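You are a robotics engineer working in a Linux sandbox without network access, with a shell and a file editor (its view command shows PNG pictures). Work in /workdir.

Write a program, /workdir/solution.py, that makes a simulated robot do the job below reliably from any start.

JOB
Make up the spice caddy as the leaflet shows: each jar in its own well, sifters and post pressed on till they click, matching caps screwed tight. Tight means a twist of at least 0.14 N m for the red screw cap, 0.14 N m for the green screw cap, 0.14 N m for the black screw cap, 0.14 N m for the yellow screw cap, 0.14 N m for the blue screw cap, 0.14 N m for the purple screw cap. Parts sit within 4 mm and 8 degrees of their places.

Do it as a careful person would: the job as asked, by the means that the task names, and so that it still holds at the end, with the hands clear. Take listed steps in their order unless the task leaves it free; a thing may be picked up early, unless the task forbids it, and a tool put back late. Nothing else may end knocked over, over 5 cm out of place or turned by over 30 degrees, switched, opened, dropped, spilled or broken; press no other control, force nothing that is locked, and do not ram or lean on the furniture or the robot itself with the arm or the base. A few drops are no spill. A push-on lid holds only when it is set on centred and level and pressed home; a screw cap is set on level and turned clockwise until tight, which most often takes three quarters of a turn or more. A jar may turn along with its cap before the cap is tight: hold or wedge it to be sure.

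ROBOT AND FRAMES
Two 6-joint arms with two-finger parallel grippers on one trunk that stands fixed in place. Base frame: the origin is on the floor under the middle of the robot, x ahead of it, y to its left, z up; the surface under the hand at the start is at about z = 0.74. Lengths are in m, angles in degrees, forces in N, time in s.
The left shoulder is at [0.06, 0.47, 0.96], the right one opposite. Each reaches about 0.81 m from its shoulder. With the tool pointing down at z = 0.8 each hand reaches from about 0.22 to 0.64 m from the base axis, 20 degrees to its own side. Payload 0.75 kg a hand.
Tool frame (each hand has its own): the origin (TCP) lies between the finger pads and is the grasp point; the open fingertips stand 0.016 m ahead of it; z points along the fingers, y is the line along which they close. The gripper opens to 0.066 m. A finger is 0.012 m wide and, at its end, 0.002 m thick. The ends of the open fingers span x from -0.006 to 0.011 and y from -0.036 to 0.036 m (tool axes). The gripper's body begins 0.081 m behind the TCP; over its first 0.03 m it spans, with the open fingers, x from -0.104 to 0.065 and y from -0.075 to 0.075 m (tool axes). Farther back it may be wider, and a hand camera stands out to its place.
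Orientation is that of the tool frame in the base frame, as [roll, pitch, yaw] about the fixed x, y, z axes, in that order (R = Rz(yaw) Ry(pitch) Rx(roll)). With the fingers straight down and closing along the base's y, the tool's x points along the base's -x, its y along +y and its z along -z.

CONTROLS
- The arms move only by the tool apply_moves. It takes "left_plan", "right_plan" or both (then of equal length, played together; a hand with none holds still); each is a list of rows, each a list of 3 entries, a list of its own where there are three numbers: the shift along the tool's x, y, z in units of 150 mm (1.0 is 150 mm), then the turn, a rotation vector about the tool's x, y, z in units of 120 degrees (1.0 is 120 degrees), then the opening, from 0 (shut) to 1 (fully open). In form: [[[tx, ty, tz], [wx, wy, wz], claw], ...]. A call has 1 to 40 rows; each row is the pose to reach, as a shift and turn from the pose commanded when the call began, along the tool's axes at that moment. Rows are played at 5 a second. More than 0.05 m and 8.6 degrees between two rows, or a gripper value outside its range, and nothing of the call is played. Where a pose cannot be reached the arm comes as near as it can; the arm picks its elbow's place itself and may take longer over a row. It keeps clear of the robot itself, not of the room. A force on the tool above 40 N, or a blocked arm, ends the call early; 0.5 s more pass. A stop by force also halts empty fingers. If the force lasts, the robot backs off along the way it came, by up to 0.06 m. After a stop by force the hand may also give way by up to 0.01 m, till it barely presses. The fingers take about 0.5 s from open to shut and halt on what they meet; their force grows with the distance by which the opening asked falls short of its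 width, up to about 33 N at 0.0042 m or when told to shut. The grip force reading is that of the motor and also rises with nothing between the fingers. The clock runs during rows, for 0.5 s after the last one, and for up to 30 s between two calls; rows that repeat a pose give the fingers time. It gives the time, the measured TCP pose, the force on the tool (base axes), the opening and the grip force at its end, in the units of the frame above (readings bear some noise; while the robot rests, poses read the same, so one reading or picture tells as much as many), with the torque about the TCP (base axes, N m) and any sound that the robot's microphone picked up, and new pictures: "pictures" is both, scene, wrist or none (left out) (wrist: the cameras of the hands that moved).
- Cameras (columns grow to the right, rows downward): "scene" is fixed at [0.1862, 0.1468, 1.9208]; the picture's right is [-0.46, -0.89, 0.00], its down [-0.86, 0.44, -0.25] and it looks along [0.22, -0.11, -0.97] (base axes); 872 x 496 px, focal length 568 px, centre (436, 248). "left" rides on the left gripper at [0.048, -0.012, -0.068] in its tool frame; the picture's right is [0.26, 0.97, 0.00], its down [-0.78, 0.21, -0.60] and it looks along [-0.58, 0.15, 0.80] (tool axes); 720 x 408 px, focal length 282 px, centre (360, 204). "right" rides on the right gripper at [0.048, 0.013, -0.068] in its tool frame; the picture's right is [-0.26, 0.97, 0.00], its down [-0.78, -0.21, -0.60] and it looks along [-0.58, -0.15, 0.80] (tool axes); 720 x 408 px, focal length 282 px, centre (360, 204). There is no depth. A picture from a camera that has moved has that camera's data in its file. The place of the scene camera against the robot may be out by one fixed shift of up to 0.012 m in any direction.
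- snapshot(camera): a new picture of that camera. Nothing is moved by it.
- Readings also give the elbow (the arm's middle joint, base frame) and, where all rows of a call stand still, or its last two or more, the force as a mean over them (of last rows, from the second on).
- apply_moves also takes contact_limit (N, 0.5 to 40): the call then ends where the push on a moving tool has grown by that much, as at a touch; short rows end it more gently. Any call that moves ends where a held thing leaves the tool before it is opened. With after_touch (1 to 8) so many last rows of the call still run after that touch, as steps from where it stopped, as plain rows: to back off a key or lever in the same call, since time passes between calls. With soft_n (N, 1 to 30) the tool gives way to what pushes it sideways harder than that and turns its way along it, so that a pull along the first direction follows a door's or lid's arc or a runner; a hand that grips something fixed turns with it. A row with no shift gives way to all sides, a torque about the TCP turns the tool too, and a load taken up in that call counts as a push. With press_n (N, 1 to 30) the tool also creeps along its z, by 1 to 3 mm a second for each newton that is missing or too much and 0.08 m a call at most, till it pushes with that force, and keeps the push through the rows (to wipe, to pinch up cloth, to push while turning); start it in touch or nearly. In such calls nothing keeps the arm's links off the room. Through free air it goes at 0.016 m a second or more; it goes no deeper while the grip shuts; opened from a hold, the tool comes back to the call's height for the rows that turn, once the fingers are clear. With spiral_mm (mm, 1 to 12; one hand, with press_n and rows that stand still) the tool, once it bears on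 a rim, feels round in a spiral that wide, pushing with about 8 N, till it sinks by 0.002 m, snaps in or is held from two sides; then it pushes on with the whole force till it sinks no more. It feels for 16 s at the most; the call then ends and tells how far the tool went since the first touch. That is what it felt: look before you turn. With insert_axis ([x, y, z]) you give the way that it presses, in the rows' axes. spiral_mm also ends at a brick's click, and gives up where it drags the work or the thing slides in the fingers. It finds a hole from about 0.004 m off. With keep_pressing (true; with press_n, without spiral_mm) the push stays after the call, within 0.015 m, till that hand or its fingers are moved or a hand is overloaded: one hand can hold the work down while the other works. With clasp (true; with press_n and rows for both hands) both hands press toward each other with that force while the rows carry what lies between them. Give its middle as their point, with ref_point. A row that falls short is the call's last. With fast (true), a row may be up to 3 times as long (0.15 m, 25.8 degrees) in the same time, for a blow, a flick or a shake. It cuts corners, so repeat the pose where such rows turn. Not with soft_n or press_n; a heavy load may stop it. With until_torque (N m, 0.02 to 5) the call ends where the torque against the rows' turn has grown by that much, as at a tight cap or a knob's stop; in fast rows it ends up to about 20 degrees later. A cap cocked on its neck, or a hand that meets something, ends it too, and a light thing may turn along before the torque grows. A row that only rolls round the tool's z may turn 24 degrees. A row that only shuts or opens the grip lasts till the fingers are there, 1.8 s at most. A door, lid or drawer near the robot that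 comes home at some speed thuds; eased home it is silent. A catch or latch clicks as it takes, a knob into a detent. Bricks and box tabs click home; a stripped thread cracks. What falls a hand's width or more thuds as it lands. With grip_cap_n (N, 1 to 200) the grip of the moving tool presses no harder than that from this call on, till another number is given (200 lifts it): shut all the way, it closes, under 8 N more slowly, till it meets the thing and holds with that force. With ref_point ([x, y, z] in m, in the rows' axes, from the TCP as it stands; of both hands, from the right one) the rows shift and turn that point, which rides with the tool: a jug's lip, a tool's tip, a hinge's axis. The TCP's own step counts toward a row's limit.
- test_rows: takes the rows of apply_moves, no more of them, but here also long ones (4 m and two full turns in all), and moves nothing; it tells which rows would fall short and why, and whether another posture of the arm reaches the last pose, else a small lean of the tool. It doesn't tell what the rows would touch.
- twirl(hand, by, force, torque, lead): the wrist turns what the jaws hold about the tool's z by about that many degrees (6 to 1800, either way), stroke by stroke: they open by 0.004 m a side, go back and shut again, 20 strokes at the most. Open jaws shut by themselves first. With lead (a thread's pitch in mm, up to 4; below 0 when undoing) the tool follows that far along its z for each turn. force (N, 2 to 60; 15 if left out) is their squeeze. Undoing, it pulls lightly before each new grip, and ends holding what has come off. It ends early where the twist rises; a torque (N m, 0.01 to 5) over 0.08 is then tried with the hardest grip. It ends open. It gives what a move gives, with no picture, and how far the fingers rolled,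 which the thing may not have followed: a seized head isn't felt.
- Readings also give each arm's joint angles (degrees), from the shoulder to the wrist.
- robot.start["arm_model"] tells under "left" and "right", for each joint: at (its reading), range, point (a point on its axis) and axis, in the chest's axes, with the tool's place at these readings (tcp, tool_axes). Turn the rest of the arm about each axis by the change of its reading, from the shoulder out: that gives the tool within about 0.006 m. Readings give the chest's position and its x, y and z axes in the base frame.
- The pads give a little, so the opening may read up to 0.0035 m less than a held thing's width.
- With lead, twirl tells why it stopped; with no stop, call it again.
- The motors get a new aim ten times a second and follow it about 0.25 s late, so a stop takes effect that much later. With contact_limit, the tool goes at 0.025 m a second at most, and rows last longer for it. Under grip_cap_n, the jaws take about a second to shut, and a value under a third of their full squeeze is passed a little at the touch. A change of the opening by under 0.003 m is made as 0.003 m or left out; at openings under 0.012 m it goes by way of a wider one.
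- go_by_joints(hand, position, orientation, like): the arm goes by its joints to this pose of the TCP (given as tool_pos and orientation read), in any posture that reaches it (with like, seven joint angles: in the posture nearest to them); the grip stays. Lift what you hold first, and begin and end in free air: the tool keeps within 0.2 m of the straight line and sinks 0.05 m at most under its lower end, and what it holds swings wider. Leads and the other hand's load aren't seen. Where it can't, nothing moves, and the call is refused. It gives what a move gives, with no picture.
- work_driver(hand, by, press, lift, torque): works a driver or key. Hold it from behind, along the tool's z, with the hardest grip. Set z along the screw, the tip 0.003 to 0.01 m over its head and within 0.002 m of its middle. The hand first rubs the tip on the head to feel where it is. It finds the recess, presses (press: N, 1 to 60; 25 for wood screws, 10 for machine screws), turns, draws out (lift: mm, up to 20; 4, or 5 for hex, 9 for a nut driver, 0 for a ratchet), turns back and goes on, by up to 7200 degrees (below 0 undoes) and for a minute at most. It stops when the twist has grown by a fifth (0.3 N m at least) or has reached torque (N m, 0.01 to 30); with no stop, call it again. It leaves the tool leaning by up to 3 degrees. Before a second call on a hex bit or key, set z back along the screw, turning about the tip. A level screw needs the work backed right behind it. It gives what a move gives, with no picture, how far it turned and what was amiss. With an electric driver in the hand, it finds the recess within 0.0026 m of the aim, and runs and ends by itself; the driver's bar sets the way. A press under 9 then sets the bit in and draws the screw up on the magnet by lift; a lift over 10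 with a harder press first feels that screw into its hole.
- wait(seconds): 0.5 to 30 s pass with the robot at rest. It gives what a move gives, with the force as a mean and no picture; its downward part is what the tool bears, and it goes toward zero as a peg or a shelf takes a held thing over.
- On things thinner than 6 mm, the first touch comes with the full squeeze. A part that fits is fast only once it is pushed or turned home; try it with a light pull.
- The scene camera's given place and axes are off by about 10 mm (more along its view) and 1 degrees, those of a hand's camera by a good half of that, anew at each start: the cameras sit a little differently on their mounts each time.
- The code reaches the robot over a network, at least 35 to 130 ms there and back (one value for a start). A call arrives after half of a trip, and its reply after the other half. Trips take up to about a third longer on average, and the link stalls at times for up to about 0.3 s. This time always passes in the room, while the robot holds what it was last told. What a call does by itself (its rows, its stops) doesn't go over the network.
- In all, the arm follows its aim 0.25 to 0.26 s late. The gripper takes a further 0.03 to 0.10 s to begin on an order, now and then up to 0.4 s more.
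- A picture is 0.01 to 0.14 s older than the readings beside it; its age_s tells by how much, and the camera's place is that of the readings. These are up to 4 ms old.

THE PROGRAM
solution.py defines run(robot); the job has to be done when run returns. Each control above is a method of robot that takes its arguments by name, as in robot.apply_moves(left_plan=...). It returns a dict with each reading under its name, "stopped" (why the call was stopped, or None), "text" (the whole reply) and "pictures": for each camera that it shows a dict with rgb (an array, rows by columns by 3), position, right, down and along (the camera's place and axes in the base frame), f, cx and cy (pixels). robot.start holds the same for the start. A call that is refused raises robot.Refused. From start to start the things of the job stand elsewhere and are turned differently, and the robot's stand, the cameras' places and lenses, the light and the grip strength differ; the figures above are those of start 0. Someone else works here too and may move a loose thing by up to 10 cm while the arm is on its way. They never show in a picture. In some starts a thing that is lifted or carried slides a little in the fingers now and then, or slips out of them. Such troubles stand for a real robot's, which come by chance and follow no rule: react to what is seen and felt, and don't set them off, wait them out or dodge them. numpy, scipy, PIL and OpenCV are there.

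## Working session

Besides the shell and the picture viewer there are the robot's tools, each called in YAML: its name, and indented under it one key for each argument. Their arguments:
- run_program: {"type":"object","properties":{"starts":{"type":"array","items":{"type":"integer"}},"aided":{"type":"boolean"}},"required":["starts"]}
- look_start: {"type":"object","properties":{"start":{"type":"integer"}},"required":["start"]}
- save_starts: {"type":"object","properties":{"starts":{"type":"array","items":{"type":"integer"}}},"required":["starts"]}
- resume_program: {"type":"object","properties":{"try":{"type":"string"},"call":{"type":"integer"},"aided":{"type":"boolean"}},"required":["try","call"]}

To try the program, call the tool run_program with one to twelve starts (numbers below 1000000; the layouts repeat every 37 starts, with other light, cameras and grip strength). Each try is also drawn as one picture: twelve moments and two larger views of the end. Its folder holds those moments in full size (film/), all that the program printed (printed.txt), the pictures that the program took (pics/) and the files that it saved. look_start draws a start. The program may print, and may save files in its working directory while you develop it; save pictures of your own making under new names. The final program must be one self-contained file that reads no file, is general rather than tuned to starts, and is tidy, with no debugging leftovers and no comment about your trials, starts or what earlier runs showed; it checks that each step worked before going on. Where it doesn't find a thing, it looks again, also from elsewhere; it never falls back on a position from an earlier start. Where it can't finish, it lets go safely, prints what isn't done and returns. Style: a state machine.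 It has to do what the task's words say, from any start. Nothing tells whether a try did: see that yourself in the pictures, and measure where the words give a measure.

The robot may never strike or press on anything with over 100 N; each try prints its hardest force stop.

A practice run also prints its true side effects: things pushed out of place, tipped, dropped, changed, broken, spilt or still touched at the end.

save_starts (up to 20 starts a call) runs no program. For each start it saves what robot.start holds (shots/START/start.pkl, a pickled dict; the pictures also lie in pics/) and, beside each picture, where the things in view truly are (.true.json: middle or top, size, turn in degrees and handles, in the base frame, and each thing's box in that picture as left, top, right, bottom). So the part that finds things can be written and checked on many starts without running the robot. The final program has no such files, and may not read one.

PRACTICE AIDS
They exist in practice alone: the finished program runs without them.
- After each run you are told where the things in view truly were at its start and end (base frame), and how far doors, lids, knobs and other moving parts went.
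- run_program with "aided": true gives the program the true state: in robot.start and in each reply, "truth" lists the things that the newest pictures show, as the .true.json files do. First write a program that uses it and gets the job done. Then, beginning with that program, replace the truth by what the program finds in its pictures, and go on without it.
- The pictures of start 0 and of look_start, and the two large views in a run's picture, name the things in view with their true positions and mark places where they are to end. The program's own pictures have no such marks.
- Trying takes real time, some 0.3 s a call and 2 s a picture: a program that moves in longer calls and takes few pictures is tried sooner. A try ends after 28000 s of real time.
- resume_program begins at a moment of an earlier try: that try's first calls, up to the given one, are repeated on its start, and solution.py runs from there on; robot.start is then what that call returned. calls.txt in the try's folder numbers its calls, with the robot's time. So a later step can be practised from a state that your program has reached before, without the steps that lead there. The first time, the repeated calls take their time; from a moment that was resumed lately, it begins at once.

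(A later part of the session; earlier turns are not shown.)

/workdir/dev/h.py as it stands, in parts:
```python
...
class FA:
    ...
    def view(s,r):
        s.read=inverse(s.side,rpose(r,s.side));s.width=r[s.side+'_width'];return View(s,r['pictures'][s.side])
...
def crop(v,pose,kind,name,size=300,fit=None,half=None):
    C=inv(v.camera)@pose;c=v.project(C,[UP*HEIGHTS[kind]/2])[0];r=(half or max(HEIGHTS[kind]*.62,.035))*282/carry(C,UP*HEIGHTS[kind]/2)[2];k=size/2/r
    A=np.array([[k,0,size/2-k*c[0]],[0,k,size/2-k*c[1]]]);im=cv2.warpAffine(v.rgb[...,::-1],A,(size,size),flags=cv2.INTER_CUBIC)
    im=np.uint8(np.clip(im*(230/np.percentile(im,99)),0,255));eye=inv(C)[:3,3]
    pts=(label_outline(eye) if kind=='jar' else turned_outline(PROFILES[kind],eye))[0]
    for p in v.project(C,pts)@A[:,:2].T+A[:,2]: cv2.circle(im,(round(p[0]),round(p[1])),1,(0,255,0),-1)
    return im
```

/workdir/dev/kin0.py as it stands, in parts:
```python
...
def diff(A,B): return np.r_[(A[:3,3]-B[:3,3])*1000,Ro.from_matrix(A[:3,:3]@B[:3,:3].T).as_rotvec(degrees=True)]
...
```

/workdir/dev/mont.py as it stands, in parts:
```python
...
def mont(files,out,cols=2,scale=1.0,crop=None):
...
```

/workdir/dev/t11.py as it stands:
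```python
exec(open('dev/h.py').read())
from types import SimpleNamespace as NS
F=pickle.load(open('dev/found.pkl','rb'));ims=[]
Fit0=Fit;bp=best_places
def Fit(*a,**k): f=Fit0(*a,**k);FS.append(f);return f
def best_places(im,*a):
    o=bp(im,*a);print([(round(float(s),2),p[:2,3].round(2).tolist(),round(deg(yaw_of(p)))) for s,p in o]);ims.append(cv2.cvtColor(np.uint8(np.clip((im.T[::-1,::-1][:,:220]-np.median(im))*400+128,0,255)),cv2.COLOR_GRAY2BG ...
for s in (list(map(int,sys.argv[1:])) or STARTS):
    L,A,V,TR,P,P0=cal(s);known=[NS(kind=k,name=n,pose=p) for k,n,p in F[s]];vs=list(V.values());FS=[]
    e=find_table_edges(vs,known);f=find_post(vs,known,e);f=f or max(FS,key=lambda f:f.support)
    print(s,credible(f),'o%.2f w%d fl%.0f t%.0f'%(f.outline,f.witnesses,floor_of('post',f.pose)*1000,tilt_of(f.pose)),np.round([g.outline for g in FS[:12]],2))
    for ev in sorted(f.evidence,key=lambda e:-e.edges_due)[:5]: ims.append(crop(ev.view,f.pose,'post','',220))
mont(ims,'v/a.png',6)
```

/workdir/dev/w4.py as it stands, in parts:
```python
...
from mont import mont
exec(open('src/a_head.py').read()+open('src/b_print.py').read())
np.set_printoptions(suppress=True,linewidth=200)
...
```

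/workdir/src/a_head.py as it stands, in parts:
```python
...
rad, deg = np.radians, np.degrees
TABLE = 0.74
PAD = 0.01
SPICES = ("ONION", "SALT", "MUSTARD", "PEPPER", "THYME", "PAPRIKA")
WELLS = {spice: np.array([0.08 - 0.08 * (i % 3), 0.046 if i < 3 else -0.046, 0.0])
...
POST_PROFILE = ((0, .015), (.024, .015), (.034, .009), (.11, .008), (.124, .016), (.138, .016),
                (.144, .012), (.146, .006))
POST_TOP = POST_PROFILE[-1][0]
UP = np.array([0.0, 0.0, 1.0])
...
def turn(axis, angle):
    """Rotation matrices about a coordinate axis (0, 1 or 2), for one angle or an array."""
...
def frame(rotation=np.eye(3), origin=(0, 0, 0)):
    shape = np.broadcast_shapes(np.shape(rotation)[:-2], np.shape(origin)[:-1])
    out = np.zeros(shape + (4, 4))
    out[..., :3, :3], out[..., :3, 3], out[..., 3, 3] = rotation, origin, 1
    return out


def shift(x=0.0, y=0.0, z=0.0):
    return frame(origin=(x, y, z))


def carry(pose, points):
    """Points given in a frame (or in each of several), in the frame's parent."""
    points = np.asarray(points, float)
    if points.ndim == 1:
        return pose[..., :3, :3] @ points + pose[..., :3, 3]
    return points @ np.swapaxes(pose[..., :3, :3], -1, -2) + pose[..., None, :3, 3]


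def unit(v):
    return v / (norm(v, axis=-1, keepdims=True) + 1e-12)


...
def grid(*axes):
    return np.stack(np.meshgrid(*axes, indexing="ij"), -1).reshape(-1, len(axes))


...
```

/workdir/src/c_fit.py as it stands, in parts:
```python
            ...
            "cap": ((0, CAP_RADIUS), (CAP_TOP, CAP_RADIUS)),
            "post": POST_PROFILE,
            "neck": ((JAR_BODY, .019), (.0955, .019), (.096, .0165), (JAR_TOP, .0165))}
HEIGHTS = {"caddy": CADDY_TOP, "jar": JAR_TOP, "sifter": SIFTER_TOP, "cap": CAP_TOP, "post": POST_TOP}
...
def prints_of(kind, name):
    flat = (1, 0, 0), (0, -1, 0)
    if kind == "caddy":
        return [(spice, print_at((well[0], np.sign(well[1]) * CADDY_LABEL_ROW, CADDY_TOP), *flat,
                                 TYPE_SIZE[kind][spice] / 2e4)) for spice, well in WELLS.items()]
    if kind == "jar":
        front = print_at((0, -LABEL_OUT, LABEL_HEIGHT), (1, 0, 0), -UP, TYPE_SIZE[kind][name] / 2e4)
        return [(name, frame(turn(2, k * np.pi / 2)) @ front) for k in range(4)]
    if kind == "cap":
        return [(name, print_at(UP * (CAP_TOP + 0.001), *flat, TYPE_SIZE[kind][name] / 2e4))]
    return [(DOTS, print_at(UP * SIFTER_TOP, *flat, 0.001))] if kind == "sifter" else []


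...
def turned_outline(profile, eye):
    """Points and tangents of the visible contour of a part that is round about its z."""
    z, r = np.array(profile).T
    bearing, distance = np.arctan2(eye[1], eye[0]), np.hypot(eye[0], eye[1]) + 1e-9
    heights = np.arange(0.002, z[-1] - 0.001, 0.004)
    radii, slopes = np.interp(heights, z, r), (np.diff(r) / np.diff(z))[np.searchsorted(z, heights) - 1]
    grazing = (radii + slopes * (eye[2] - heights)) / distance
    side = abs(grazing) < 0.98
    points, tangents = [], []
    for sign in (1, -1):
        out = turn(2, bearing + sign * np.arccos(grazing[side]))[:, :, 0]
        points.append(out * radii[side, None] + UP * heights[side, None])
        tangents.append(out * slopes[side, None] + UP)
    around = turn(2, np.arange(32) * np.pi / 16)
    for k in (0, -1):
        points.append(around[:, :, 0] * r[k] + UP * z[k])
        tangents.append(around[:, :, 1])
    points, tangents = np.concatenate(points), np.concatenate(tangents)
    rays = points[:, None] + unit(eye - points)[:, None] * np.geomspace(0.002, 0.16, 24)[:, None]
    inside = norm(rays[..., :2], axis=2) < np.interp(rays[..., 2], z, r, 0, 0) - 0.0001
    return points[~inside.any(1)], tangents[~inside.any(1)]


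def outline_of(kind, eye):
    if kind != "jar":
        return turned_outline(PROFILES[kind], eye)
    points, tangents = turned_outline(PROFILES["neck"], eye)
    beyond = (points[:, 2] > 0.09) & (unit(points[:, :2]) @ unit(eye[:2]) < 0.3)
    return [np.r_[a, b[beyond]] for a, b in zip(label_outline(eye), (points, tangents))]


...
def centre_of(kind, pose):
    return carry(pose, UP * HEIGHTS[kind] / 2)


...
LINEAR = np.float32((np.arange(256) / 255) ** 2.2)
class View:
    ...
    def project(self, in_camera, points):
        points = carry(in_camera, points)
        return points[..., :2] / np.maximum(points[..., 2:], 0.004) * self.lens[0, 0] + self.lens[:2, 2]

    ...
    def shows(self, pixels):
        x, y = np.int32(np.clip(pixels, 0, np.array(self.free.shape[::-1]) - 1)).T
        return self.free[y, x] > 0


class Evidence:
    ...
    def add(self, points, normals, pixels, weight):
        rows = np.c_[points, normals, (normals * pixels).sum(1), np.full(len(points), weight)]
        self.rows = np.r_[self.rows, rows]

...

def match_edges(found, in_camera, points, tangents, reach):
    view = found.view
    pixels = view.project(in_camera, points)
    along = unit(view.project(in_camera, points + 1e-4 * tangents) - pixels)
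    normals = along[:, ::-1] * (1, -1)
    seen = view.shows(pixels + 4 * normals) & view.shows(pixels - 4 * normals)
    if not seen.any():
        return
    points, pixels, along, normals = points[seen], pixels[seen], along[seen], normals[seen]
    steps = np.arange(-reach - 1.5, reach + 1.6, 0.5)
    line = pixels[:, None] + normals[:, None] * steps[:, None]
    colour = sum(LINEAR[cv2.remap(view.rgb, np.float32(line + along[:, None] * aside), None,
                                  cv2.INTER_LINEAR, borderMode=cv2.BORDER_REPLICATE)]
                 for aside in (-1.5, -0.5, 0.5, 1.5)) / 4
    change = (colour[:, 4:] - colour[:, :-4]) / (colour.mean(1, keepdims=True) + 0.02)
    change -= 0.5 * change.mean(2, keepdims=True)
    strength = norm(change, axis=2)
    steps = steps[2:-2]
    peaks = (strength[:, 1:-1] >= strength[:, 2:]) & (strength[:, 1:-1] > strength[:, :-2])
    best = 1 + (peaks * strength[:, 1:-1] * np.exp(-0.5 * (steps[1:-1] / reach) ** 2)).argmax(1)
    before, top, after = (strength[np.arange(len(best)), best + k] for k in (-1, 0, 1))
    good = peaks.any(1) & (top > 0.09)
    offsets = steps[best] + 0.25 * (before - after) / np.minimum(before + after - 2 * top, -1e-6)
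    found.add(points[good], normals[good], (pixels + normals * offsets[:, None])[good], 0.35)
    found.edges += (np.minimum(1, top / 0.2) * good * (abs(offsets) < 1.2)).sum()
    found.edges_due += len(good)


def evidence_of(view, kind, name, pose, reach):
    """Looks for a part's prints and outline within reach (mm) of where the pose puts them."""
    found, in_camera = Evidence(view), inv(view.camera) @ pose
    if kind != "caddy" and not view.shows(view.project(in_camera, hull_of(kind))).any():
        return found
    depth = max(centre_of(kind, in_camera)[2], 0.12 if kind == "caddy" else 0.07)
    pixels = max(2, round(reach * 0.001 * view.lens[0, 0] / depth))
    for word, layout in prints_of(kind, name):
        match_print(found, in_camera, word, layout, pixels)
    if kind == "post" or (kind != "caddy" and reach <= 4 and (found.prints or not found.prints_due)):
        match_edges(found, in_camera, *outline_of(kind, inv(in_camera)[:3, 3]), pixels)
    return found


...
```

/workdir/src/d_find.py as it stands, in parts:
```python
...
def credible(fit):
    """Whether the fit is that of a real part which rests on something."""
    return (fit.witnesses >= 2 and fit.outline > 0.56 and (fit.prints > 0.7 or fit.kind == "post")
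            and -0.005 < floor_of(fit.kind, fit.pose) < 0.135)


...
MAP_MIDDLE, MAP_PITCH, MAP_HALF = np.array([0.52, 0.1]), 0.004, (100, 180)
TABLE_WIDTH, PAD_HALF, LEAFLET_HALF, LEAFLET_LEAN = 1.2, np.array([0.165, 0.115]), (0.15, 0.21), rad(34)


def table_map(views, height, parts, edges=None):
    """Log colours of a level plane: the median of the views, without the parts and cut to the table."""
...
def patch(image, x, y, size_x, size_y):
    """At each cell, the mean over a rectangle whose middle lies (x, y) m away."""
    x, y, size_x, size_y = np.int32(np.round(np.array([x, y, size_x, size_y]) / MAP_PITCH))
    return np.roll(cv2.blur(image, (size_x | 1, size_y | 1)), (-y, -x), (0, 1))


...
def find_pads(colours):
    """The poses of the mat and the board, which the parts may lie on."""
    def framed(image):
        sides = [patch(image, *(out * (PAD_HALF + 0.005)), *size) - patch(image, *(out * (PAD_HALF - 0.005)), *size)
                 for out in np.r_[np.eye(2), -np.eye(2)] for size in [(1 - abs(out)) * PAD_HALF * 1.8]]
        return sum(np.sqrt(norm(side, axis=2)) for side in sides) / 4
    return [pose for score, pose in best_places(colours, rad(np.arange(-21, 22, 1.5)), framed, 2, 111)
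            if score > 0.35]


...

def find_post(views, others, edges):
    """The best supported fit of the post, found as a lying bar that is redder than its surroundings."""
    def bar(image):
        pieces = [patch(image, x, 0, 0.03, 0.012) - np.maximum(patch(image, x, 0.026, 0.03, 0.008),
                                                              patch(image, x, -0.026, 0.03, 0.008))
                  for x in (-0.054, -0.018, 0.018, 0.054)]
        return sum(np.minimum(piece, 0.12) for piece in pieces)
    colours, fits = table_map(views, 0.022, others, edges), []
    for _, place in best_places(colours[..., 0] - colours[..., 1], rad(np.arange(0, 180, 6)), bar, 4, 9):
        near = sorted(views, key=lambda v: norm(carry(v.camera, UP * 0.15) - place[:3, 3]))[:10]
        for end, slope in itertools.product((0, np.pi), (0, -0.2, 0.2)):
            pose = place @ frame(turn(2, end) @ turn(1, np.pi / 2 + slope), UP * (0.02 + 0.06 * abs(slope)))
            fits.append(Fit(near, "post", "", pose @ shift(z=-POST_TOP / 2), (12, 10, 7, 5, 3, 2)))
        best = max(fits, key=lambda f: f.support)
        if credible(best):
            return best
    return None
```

View /workdir/v/a.png

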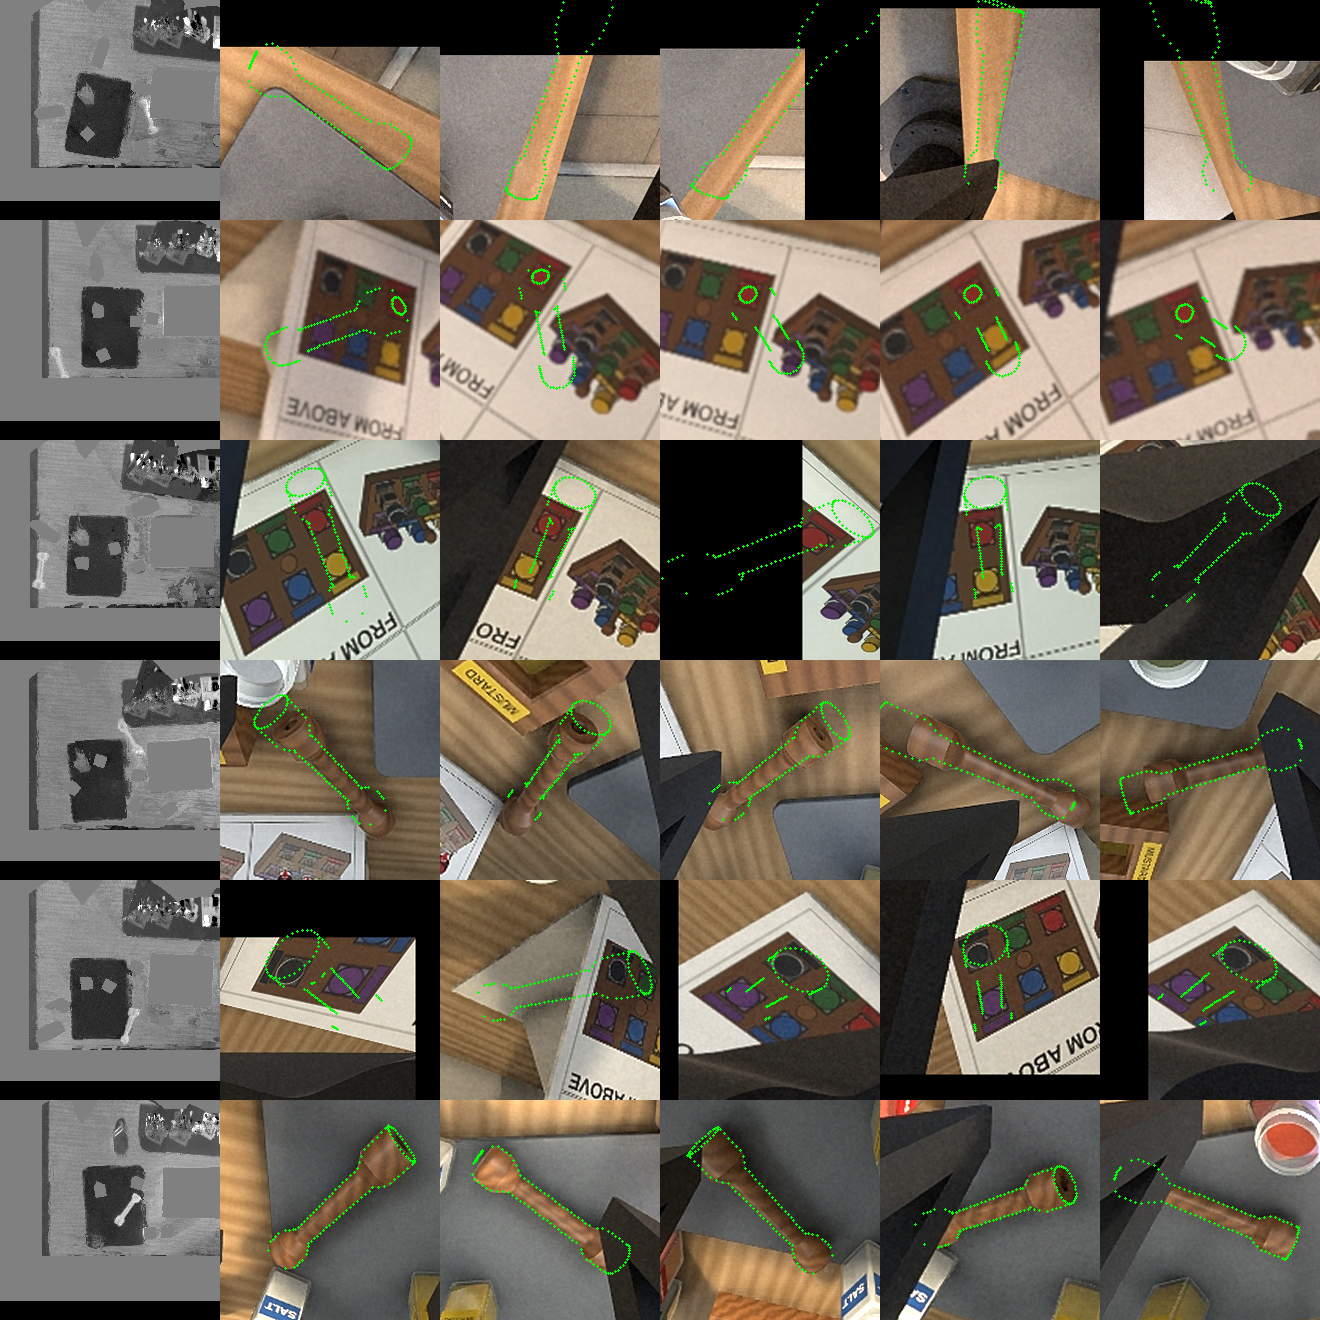

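```bash
cd /workdir; python3 - <<'EOF'
s=open('src/d_find.py').read()
a=s.index('def find_post')
s=s[:a]+'''def find_post(views, others, edges):
    """The best supported fit of the post, found as a lying dumbbell that is redder than the table."""
    def dumbbell(image):
        inside = (patch(image, 0, 0, 0.09, 0.012) + patch(image, 0.058, 0, 0.026, 0.026)
                  + patch(image, -0.058, 0, 0.026, 0.026))
        around = sum(patch(image, 0, 0.022 * side, 0.09, 0.008) + patch(image, 0.088 * side, 0, 0.02, 0.026)
                     for side in (1, -1))
        return inside / 3 - around / 4
    colours, fits = table_map(views, 0.022, others, edges), []
    redness = colours[..., 0] - colours[..., 1]
    redness = np.clip((redness - np.median(redness) - 0.03) / 0.1, 0, 1)
    for _, place in best_places(redness, rad(np.arange(0, 180, 5)), dumbbell, 3, 9):
        near = sorted(views, key=lambda v: norm(carry(v.camera, UP * 0.15) - place[:3, 3]))[:10]
        for end, slope in itertools.product((0, np.pi), (0, -0.15, 0.15)):
            pose = place @ frame(turn(2, end) @ turn(1, np.pi / 2 + slope), UP * (0.02 + 0.03 * abs(slope)))
            fits.append(Fit(near, "post", "", pose @ shift(z=-POST_TOP / 2), (10, 8, 6, 4, 3, 2)))
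        best = max(fits, key=lambda f: f.support)
        if credible(best):
            return best
    return None


'''
s=s.replace("TABLE_WIDTH, PAD_HALF, LEAFLET_HALF, LEAFLET_LEAN = 1.2, np.array([0.165, 0.115]), (0.15, 0.21), rad(34)\n","")
s=s.replace('''    return [pose for score, pose in best_places(colours, rad(np.arange(-21, 22, 1.5)), framed, 2, 111)
            if score > 0.35]''','''    hues = colours - 0.6 * colours.mean(2, keepdims=True)
    return [pose for score, pose in best_places(hues, rad(np.arange(-21, 22, 1.5)), framed, 2, 111) if score > 0.3]''')
open('src/d_find.py','w').write(s)
s=open('src/a_head.py').read()
s=s.replace("PAD = 0.01\n","TABLE_WIDTH = 1.2\nPAD, PAD_HALF = 0.01, np.array([0.165, 0.115])\nLEAFLET_HALF, LEAFLET_LEAN = (0.15, 0.21), rad(34)\n")
a=s.index('POST_PROFILE');b=s.index('POST_TOP')
s=s[:a]+'''POST_PROFILE = ((0, .015), (.024, .015), (.034, .009), (.11, .0082), (.117, .0088), (.121, .0125),
                (.126, .015), (.131, .0157), (.136, .0148), (.141, .012), (.1445, .0075), (.146, .002))
'''+s[b:]
open('src/a_head.py','w').write(s)
s=open('src/c_fit.py').read()
s=s.replace('''    if kind == "jar":
        body = grid''','''    if kind == "leaflet":
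        return grid((0,), (-1.05, 1.05), (0, 2)) * (0, *LEAFLET_HALF[::-1]) @ turn(1, LEAFLET_LEAN).T
    if kind == "jar":
        body = grid''')
open('src/c_fit.py','w').write(s)
EOF
sed -i "s/f=find_post(vs,known,e)/f=find_post(vs,known+[NS(kind='leaflet',pose=find_leaflet(table_map(vs,PAD,known,e)))],e)/" dev/t11.py dev/t10.py
cat >> dev/t11.py <<'EOF'
R=np.concatenate(RR)
print([(round(z*1000),round(float(np.interp(z,*np.array(POST_PROFILE).T))*1000,1),round(float(np.median(R[abs(R[:,0]-z)<1e-5,1])),1)) for z in np.unique(R[:,0].round(5))])
EOF
python3 - <<'EOF'
s=open('/workdir/dev/t11.py').read()
s=s.replace("ims=[]","ims=[];RR=[]").replace("[:5]: ims.append(crop(ev.view,f.pose,'post','',220))","""[:2]: ims.append(crop(ev.view,f.pose,'post','',220))
    for ev in f.evidence:
        C=inv(ev.view.camera)@f.pose;r=ev.rows;u=ev.view.project(C,r[:,:3]);d=((ev.view.project(C,r[:,:3]+.001*unit(r[:,:3]*(1,1,0)))-u)*r[:,3:5]).sum(1)
        RR.append(np.c_[r[:,2],(r[:,5]-(u*r[:,3:5]).sum(1))/d])""")
open('/workdir/dev/t11.py','w').write(s)
EOF
python3 -W ignore dev/t11.py
```

```text
[(0.5, [0.69, 0.02], -6), (0.42, [0.25, -0.32], 0), (0.39, [0.25, -0.25], 0), (0.38, [0.25, -0.01], 0), (0.38, [0.25, 0.14], 0), (0.22, [0.33, 0.28], 10), (0.21, [0.32, 0.37], 12), (0.14, [0.85, -0.02], -20), (0.14, [0.86, 0.03], -20), (0.13, [0.8, -0.15], -18), (0.13, [0.82, -0.1], -20), (0.13, [0.89, -0.08], 15), (0.09, [0.82, 0.14], 21), (0.08, [0.88, 0.2], -6), (0.07, [0.9, -0.29], -3), (0.07, [0.44, 0.48], -21), (0.07, [0.4, 0.38], -21), (0.07, [0.31, -0.35], 21), (0.06, [0.79, -0.42], -4), (0.06, [0.32, -0.58], 0), (0.06, [0.84, 0.41], -3), (0.06, [0.37, -0.61], -4), (0.06, [0.85, 0.48], -3), (0.05, [0.79, -0.47], -4), (0.05, [0.85, 0.54], -4), (0.05, [0.91, 0.3], 0), (0.05, [0.86, 0.32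], -3), (0.05, [0.86, 0.6], -4), (0.05, [0.79, 0.45], -4), (0.05, [0.55, -0.22], 0)]
[(0.87, [0.36, 0.48], 145), (0.4, [0.3, 0.55], 115), (0.34, [0.4, 0.4], 90)]
38 True o0.70 w7 fl5 t92 [0.64 0.7  0.63 0.67 0.63 0.66]
[(0.42, [0.7, 0.08], -6), (0.3, [0.25, -0.19], 0), (0.25, [0.28, 0.36], -10), (0.25, [0.32, 0.54], -10), (0.25, [0.29, 0.41], -12), (0.23, [0.25, 0.1], 0), (0.17, [0.25, 0.48], 0), (0.16, [0.88, 0.1], 0), (0.14, [0.8, -0.18], -6), (0.14, [0.45, 0.8], 0), (0.14, [0.88, -0.06], 2), (0.14, [0.8, -0.26], -6), (0.14, [0.81, -0.06], -4), (0.13, [0.86, -0.19], -6), (0.11, [0.5, 0.42], 15), (0.1, [0.25, 0.64], 0), (0.1, [0.45, 0.48], 0), (0.1, [0.45, 0.62], 0), (0.09, [0.56, 0.36], -4), (0.09, [0.56, 0.3], -4), (0.09, [0.89, 0.49], -4), (0.09, [0.89, 0.54], -4), (0.08, [0.25, -0.62], 0), (0.08, [0.9, 0.6], -4), (0.07, [0.25, 0.77], 0), (0.07, [0.9, 0.64], -4), (0.07, [0.55, 0.1], -2), (0.07, [0.91, 0.77], -6), (0.07, [0.88, 0.39], -4), (0.06, [0.9, -0.32], -4)]
[(0.84, [0.46, 0.23], 20), (0.35, [0.53, 0.29], 65), (0.32, [0.54, 0.2], 130)]
39 False o0.46 w8 fl-7 t102 [0.43 0.34 0.41 0.44 0.39 0.46 0.2  0.24 0.24 0.24 0.27 0.24]
[(0.43, [0.72, 0.1], -2), (0.31, [0.29, -0.3], 0), (0.29, [0.33, 0.37], 0), (0.29, [0.29, -0.14], 0), (0.25, [0.29, 0.02], 0), (0.13, [0.85, -0.04], 0), (0.1, [0.88, -0.27], -4), (0.1, [0.46, -0.01], 0), (0.1, [0.46, 0.06], 0), (0.09, [0.34, -0.39], 0), (0.09, [0.84, 0.15], 7), (0.07, [0.62, -0.61], 21), (0.06, [0.9, 0.23], 0), (0.06, [0.41, 0.48], -3), (0.06, [0.92, 0.16], -16), (0.06, [0.84, 0.47], -3), (0.05, [0.59, 0.4], -3), (0.05, [0.84, 0.55], -3), (0.05, [0.62, -0.37], -20), (0.05, [0.58, 0.33], -3), (0.05, [0.41, 0.42], -2), (0.05, [0.87, -0.42], -4), (0.05, [0.88, -0.51], 2), (0.05, [0.53, 0.28], -21), (0.04, [0.89, 0.44], -4), (0.04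, [0.37, -0.61], -4), (0.04, [0.58, 0.25], -3), (0.04, [0.78, -0.42], -4), (0.04, [0.89, 0.49], -4), (0.04, [0.88, 0.4], -3)]
[(0.77, [0.35, 0.58], 20), (0.35, [0.4, 0.65], 90), (0.33, [0.42, 0.55], 115)]
44 False o0.44 w5 fl4 t90 [0.39 0.44 0.39 0.44 0.37 0.42 0.25 0.2  0.22 0.23 0.13 0.26]
[(0.45, [0.66, 0.13], -6), (0.29, [0.24, -0.26], 0), (0.29, [0.24, -0.09], 0), (0.28, [0.24, 0.12], 0), (0.27, [0.24, 0.04], 0), (0.24, [0.28, 0.47], 0), (0.17, [0.82, -0.14], -3), (0.16, [0.82, -0.06], -3), (0.15, [0.83, 0.02], -3), (0.15, [0.84, 0.08], -6), (0.14, [0.8, 0.17], 12), (0.1, [0.24, -0.58], 0), (0.1, [0.24, 0.82], 0), (0.08, [0.43, 0.81], 9), (0.08, [0.5, 0.49], 14), (0.07, [0.44, 0.71], 18), (0.06, [0.79, -0.32], -4), (0.06, [0.9, -0.27], -4), (0.06, [0.86, 0.47], -3), (0.06, [0.9, -0.32], -4), (0.06, [0.78, -0.37], -4), (0.05, [0.86, 0.4], -3), (0.05, [0.85, 0.55], 18), (0.05, [0.83, 0.6], 20), (0.05, [0.41, 0.03], 0), (0.05, [0.91, 0.37], 18), (0.05, [0.53, 0.33], 0), (0.05, [0.32, -0.36], 4), (0.05, [0.78, -0.42], -4), (0.04, [0.79, 0.4], -3)]
[(0.86, [0.61, 0.44], 40), (0.35, [0.68, 0.48], 20), (0.35, [0.7, 0.47], 0)]
45 True o0.64 w10 fl0 t85 [0.58 0.56 0.59 0.62 0.64 0.63]
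[(0.44, [0.71, 0.12], -7), (0.43, [0.25, 0.02], 0), (0.41, [0.25, -0.11], 0), (0.25, [0.3, 0.36], -3), (0.23, [0.3, 0.55], -3), (0.15, [0.88, -0.03], 0), (0.13, [0.86, -0.17], -6), (0.13, [0.88, 0.1], -2), (0.11, [0.59, 0.4], 12), (0.1, [0.25, -0.62], 0), (0.08, [0.8, -0.22], -4), (0.08, [0.86, 0.4], -3), (0.08, [0.81, -0.06], -4), (0.08, [0.89, 0.32], -3), (0.07, [0.8, -0.27], -4), (0.07, [0.52, 0.38], -18), (0.07, [0.9, 0.47], -3), (0.07, [0.56, 0.57], 0), (0.06, [0.79, -0.32], -4), (0.06, [0.48, 0.82], -4), (0.06, [0.37, 0.78], 0), (0.06, [0.47, 0.62], -7), (0.06, [0.85, 0.54], -4), (0.06, [0.46, 0.56], -7), (0.06, [0.72, -0.29], -3), (0.05, [0.85, 0.6], -4), (0.05, [0.34, 0.1], -3), (0.05, [0.6, -0.36], -4), (0.05, [0.78, -0.42], -4), (0.05, [0.86, 0.65], -4)]
[(0.85, [0.4, 0.66], 170), (0.41, [0.31, 0.63], 40), (0.38, [0.48, 0.61], 125)]
46 False o0.54 w6 fl-5 t81 [0.53 0.51 0.46 0.46 0.54 0.5  0.21 0.21 0.22 0.31 0.36 0.29]
[(0.4, [0.68, 0.1], 3), (0.37, [0.24, 0.22], 0), (0.28, [0.24, -0.24], 0), (0.27, [0.24, 0.0], 0), (0.25, [0.24, -0.13], 0), (0.22, [0.28, 0.32], 3), (0.12, [0.82, 0.17], 16), (0.12, [0.9, -0.1], 14), (0.12, [0.88, -0.18], 3), (0.12, [0.86, 0.06], 16), (0.09, [0.9, -0.27], -4), (0.09, [0.9, -0.32], -4), (0.09, [0.89, -0.37], -4), (0.08, [0.89, -0.42], -4), (0.07, [0.85, 0.28], 0), (0.07, [0.24, -0.62], 0), (0.07, [0.54, 0.43], 10), (0.07, [0.56, 0.34], 10), (0.06, [0.24, 0.75], 0), (0.06, [0.51, 0.6], 10), (0.05, [0.83, 0.48], -3), (0.05, [0.83, 0.4], -3), (0.05, [0.84, 0.55], -3), (0.05, [0.8, -0.36], -3), (0.05, [0.78, 0.48], -3), (0.04, [0.89, -0.61], 0), (0.04, [0.34, -0.04], -4), (0.04, [0.86, 0.77], -6), (0.04, [0.32, -0.36], -2), (0.04, [0.35, 0.1], -4)]
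[(0.64, [0.61, 0.3], 30), (0.45, [0.85, -0.41], 80), (0.4, [0.62, -0.31], 90)]
48 True o0.82 w6 fl1 t90 [0.82 0.81 0.6  0.63 0.54 0.49]
[(0.48, [0.72, 0.04], -4), (0.46, [0.72, 0.09], -4), (0.22, [0.3, -0.23], 0), (0.19, [0.34, 0.4], 4), (0.19, [0.34, 0.35], 4), (0.19, [0.34, 0.3], 4), (0.19, [0.33, 0.45], 4), (0.18, [0.3, 0.0], 0), (0.18, [0.35, 0.25], 4), (0.11, [0.84, 0.01], -7), (0.1, [0.82, -0.15], -6), (0.1, [0.34, -0.39], 0), (0.09, [0.86, 0.15], -9), (0.09, [0.92, -0.14], 20), (0.09, [0.45, 0.13], 0), (0.08, [0.34, -0.22], 0), (0.08, [0.45, -0.04], 0), (0.07, [0.89, -0.35], -7), (0.07, [0.58, 0.39], -18), (0.06, [0.57, 0.34], -20), (0.06, [0.61, 0.46], -20), (0.06, [0.54, 0.25], -18), (0.06, [0.78, -0.42], -4), (0.06, [0.89, 0.39], -4), (0.06, [0.84, 0.44], -4), (0.05, [0.85, 0.54], -4), (0.05, [0.83, 0.28], 21), (0.05, [0.9, 0.47], -3), (0.05, [0.78, -0.47], -4), (0.05, [0.41, -0.61], -4)]
[(0.95, [0.48, 0.31], 145), (0.56, [0.52, 0.24], 85), (0.44, [0.51, 0.19], 0)]
50 True o0.81 w6 fl10 t91 [0.66 0.59 0.66 0.79 0.81 0.8 ]
[(0.43, [0.76, 0.04], -10), (0.32, [0.3, -0.18], 0), (0.22, [0.32, 0.4], 2), (0.22, [0.32, 0.48], 2), (0.11, [0.9, -0.19], 0), (0.1, [0.9, 0.1], 0), (0.1, [0.69, 0.08], 12), (0.09, [0.9, -0.02], 0), (0.09, [0.86, -0.11], -12), (0.08, [0.84, -0.31], -4), (0.07, [0.64, -0.62], 20), (0.07, [0.79, -0.32], -4), (0.06, [0.48, 0.1], 10), (0.06, [0.79, -0.37], -4), (0.06, [0.8, -0.26], -4), (0.06, [0.89, -0.42], -4), (0.06, [0.78, -0.42], -4), (0.06, [0.5, -0.06], 12), (0.05, [0.57, 0.4], -7), (0.05, [0.45, 0.38], 0), (0.05, [0.56, 0.31], -7), (0.05, [0.83, -0.61], 0), (0.05, [0.57, -0.29], 7), (0.05, [0.89, -0.52], -3), (0.05, [0.58, 0.49], -10), (0.05, [0.38, -0.61], -4), (0.05, [0.84, 0.47], -3), (0.05, [0.76, 0.5], -4), (0.04, [0.46, -0.61], -4),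 (0.04, [0.58, -0.42], 7)]
[(0.8, [0.49, 0.32], 15), (0.31, [0.4, 0.26], 55), (0.31, [0.43, 0.25], 90)]
54 True o0.81 w7 fl11 t90 [0.81 0.81 0.81 0.61 0.62 0.65]
[(0.41, [0.7, 0.12], -3), (0.32, [0.24, -0.25], 0), (0.27, [0.24, 0.18], 0), (0.24, [0.29, 0.52], 0), (0.24, [0.24, -0.0], 0), (0.24, [0.29, 0.33], 0), (0.23, [0.24, 0.1], 0), (0.12, [0.86, -0.18], -6), (0.12, [0.86, 0.08], 9), (0.12, [0.85, 0.18], 7), (0.11, [0.87, 0.0], 9), (0.11, [0.89, -0.24], 0), (0.09, [0.42, 0.1], -4), (0.09, [0.42, 0.05], -4), (0.09, [0.24, 0.74], 21), (0.09, [0.43, 0.18], -3), (0.09, [0.82, -0.01], 0), (0.09, [0.42, 0.0], -4), (0.08, [0.41, -0.05], -4), (0.07, [0.84, 0.5], -4), (0.07, [0.43, 0.26], -3), (0.06, [0.41, 0.44], 0), (0.06, [0.84, 0.54], -4), (0.06, [0.41, 0.4], 0), (0.06, [0.84, 0.6], -4), (0.06, [0.87, 0.34], 0), (0.05, [0.79, -0.32], -4), (0.05, [0.85, 0.65], -4), (0.05, [0.36, 0.82], 0), (0.05, [0.78, -0.37], -4)]
[(0.87, [0.34, 0.3], 160), (0.34, [0.41, 0.24], 115), (0.34, [0.26, 0.37], 115)]
57 True o0.72 w7 fl1 t85 [0.72 0.72 0.72 0.55 0.51 0.59]
[(0.45, [0.24, -0.32], 0), (0.45, [0.7, 0.03], 3), (0.4, [0.7, -0.05], 3), (0.36, [0.7, 0.1], 3), (0.32, [0.71, -0.12], 3), (0.23, [0.3, 0.42], -6), (0.22, [0.29, 0.31], -4), (0.22, [0.31, 0.52], -4), (0.11, [0.88, -0.04], 4), (0.11, [0.87, 0.01], 4), (0.09, [0.84, -0.17], -4), (0.09, [0.24, 0.44], 0), (0.09, [0.84, -0.22], -3), (0.08, [0.84, -0.12], -4), (0.08, [0.89, -0.19], 4), (0.08, [0.43, 0.08], 0), (0.08, [0.85, -0.33], -15), (0.08, [0.43, 0.21], 0), (0.08, [0.87, 0.32], -3), (0.07, [0.86, 0.16], 4), (0.07, [0.84, 0.24], -4), (0.06, [0.84, 0.48], -3), (0.06, [0.45, 0.43], 0), (0.05, [0.8, -0.44], -3), (0.05, [0.86, 0.55], -3), (0.05, [0.36, -0.23], -12), (0.05, [0.78, 0.44], -4), (0.04, [0.45, 0.73], 0), (0.04, [0.34, -0.35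], -4), (0.04, [0.32, -0.58], -6)]
[(0.84, [0.58, 0.21], 0), (0.36, [0.5, 0.17], 55), (0.35, [0.65, 0.16], 110)]
60 True o0.78 w6 fl1 t89 [0.77 0.78 0.51 0.63 0.63 0.38]
[(0, 15.0, 0.4), (2, 15.0, 0.9), (6, 15.0, 0.9), (10, 15.0, 1.0), (14, 15.0, 1.0), (18, 15.0, 0.8), (22, 15.0, 0.6), (26, 13.8, 0.5), (30, 11.4, 0.3), (34, 9.0, 0.5), (38, 9.0, -0.1), (42, 8.9, -0.2), (46, 8.9, -0.1), (50, 8.8, -0.1), (54, 8.8, -0.1), (58, 8.7, -0.2), (62, 8.7, -0.1), (66, 8.7, -0.1), (70, 8.6, -0.1), (74, 8.6, -0.0), (78, 8.5, -0.1), (82, 8.5, -0.1), (86, 8.5, -0.1), (90, 8.4, -0.1), (94, 8.4, -0.2), (98, 8.3, -0.1), (102, 8.3, -0.1), (106, 8.2, -0.1), (110, 8.2, 0.2), (114, 8.5, 0.2), (118, 9.7, 0.0), (122, 13.0, 0.8), (126, 15.0, 1.2), (130, 15.6, 0.3), (134, 15.2, 0.6), (138, 13.7, 1.2), (142, 10.7, 0.4), (146, 2.0, -0.6)]
```

View /workdir/v/a.png

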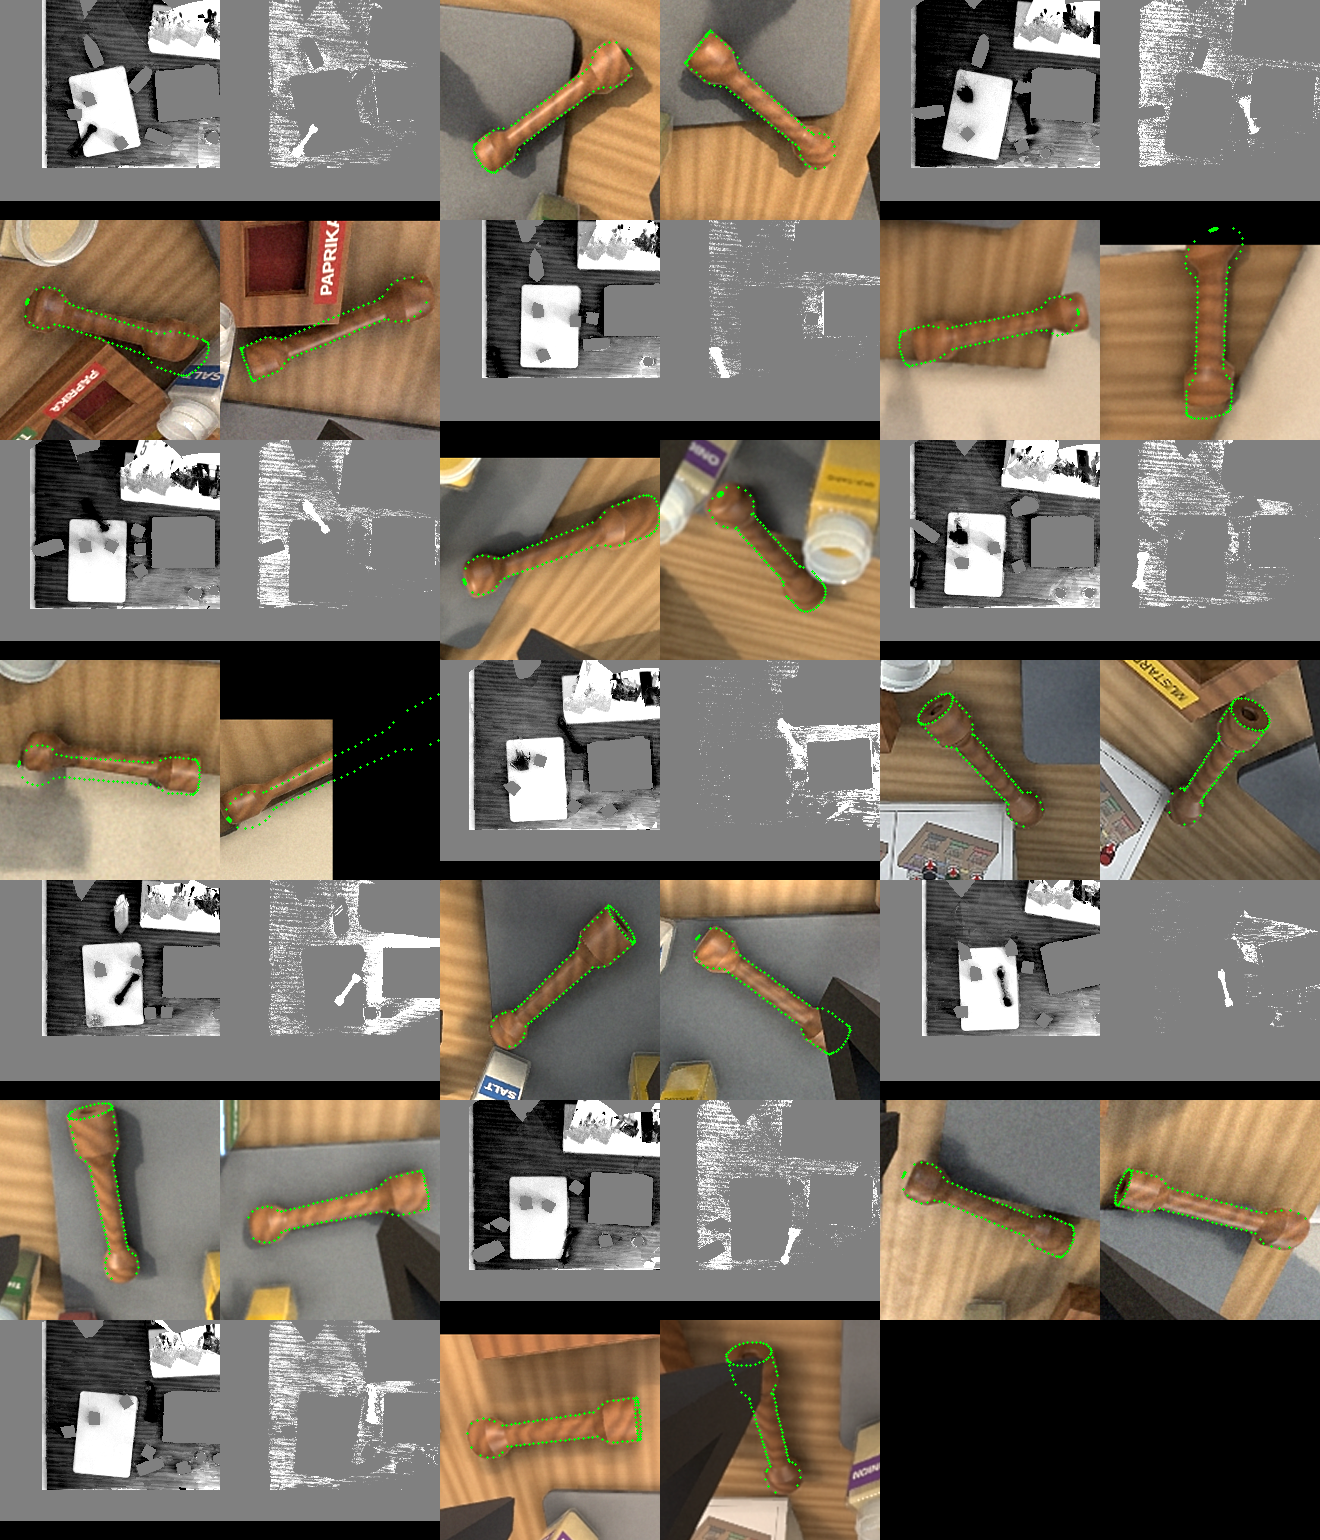

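```bash
cd /workdir
python3 - <<'EOF'
s=open('src/c_fit.py').read()
a=s.index('def match_edges');b=s.index('def evidence_of')
s=s[:a]+'''def colour_steps(colour):
    """How sharply the colour changes along each search line; hue counts more than shade."""
    change = (colour[:, 4:] - colour[:, :-4]) / (colour.mean(1, keepdims=True) + 0.02)
    return norm(change - 0.5 * change.mean(2, keepdims=True), axis=2)


def redness_steps(colour):
    """How sharply each search line leaves the post's red wood, going outward."""
    redness = cv2.GaussianBlur(np.log((colour[..., 0] + 0.002) / (colour[..., 1] + 0.002)), (7, 1), 1.3)
    wood = np.clip((redness - np.percentile(redness[:, :3], 60) + 0.33) / 0.3, 0, 1)
    return 0.6 * np.maximum(wood[:, :-4] - wood[:, 4:], 0) + 0.16 * np.tanh(colour_steps(colour) / 0.2)


def match_edges(found, in_camera, kind, reach):
    view, (points, tangents) = found.view, outline_of(kind, inv(in_camera)[:3, 3])
    pixels = view.project(in_camera, points)
    along = unit(view.project(in_camera, points + 1e-4 * tangents) - pixels)
    outward = pixels - view.project(in_camera, UP * np.clip(points, 0.012, HEIGHTS[kind] - 0.012))
    normals = along[:, ::-1] * (1, -1)
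    normals[(normals * outward).sum(1) < 0] *= -1
    seen = view.shows(pixels + 4 * normals) & view.shows(pixels - 4 * normals)
    if not seen.any():
        return
    points, pixels, along, normals = points[seen], pixels[seen], along[seen], normals[seen]
    steps = np.arange(-reach - 2, reach + 2.1, 0.5)
    line = pixels[:, None] + normals[:, None] * steps[:, None]
    colour = sum(LINEAR[cv2.remap(view.rgb, np.float32(line + along[:, None] * aside), None,
                                  cv2.INTER_LINEAR, borderMode=cv2.BORDER_REPLICATE)]
                 for aside in (-1.5, -0.5, 0.5, 1.5)) / 4
    strength, steps = (redness_steps if kind == "post" else colour_steps)(colour), steps[2:-2]
    peaks = (strength[:, 1:-1] >= strength[:, 2:]) & (strength[:, 1:-1] > strength[:, :-2])
    best = 1 + (peaks * strength[:, 1:-1] * np.exp(-0.5 * (steps[1:-1] / reach) ** 2)).argmax(1)
    before, top, after = (strength[np.arange(len(best)), best + k] for k in (-1, 0, 1))
    good = peaks.any(1) & (top > 0.09)
    offsets = steps[best] + 0.25 * (before - after) / np.minimum(before + after - 2 * top, -1e-6)
    found.add(points[good], normals[good], (pixels + normals * offsets[:, None])[good], 0.35)
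    close = abs(offsets) < max(1.2, 0.0006 * view.lens[0, 0] / max(centre_of(kind, in_camera)[2], 0.05))
    found.edges += (np.minimum(1, top / 0.2) * good * close).sum()
    found.edges_due += len(good)


'''+s[b:]
s=s.replace("match_edges(found, in_camera, *outline_of(kind, inv(in_camera)[:3, 3]), pixels)","match_edges(found, in_camera, kind, pixels)")
s=s.replace('''    for k in (0, -1):
        points.append''','''    for k in (0, -1) if r[-1] > 0.005 else (0,):
        points.append''')
s=s.replace("heights = np.arange(0.002, z[-1] - 0.001, 0.004)","run = np.r_[0, np.cumsum(np.hypot(np.diff(z), np.diff(r)))]\n    heights = np.interp(np.arange(0.002, run[-1] - 0.001, 0.004), run, z)")
open('src/c_fit.py','w').write(s)
s=open('src/a_head.py').read()
a=s.index('POST_PROFILE');b=s.index('POST_TOP')
s=s[:a]+'''POST_PROFILE = ((0, .016), (.023, .016), (.034, .009), (.11, .0082), (.117, .0088), (.122, .0138),
                (.126, .016), (.134, .016), (.138, .0148), (.142, .011), (.146, .002))
'''+s[b:]
open('src/a_head.py','w').write(s)
s=open('dev/t11.py').read()
a=s.index('def best_places');b=s.index('for s in (list')
s=s[:a]+s[b:]
s=s.replace("FS[:12]","FS[:6]").replace("mont(ims,'v/a.png',6)","mont(ims,'v/a.png',7,.85)")
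open('dev/t11.py','w').write(s)
EOF
python3 -W ignore dev/t11.py
```

```text
38 True o0.66 w6 fl-2 t84 [0.38 0.39 0.38 0.66 0.66 0.66]
39 True o0.73 w9 fl-0 t90 [0.53 0.52 0.54 0.72 0.73 0.72]
44 True o0.69 w6 fl-0 t88 [0.54 0.51 0.55 0.69 0.46 0.51]
45 True o0.74 w10 fl-1 t84 [0.44 0.43 0.44 0.74 0.73 0.74]
46 False o0.74 w6 fl-6 t86 [0.54 0.55 0.54 0.74 0.73 0.74]
48 True o0.82 w6 fl1 t90 [0.82 0.82 0.82 0.67 0.63 0.65]
50 False o0.52 w6 fl10 t90 [0.42 0.41 0.42 0.52 0.51 0.48]
54 True o0.61 w7 fl10 t90 [0.6  0.61 0.61 0.5  0.41 0.49]
57 True o0.82 w8 fl-0 t85 [0.82 0.8  0.81 0.59 0.56 0.59]
60 True o0.82 w6 fl0 t90 [0.81 0.8  0.82 0.71 0.61 0.69]
[(0, 16.0, -0.1), (2, 16.0, 0.3), (6, 16.0, 0.3), (10, 16.0, 0.4), (14, 16.0, 0.4), (18, 16.0, 0.4), (22, 16.0, 0.4), (26, 14.4, 0.5), (29, 12.2, 0.3), (32, 10.1, 0.1), (36, 9.0, 0.1), (40, 8.9, 0.0), (44, 8.9, -0.1), (48, 8.9, -0.1), (52, 8.8, -0.1), (56, 8.8, -0.2), (60, 8.7, -0.2), (64, 8.7, -0.3), (68, 8.6, -0.2), (72, 8.6, -0.3), (76, 8.6, -0.4), (80, 8.5, -0.3), (84, 8.5, -0.3), (88, 8.4, -0.3), (92, 8.4, -0.4), (96, 8.3, -0.4), (100, 8.3, -0.4), (104, 8.3, -0.4), (108, 8.2, -0.4), (112, 8.4, 0.4), (116, 8.7, 2.1), (119, 10.9, 2.5), (122, 13.7, 1.9), (125, 15.7, 0.9), (129, 16.0, 0.0), (133, 16.0, -0.1), (137, 15.1, 0.7), (140, 12.7, 1.5), (143, 9.5, -0.4), (144, 5.9, -1.8)]
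```

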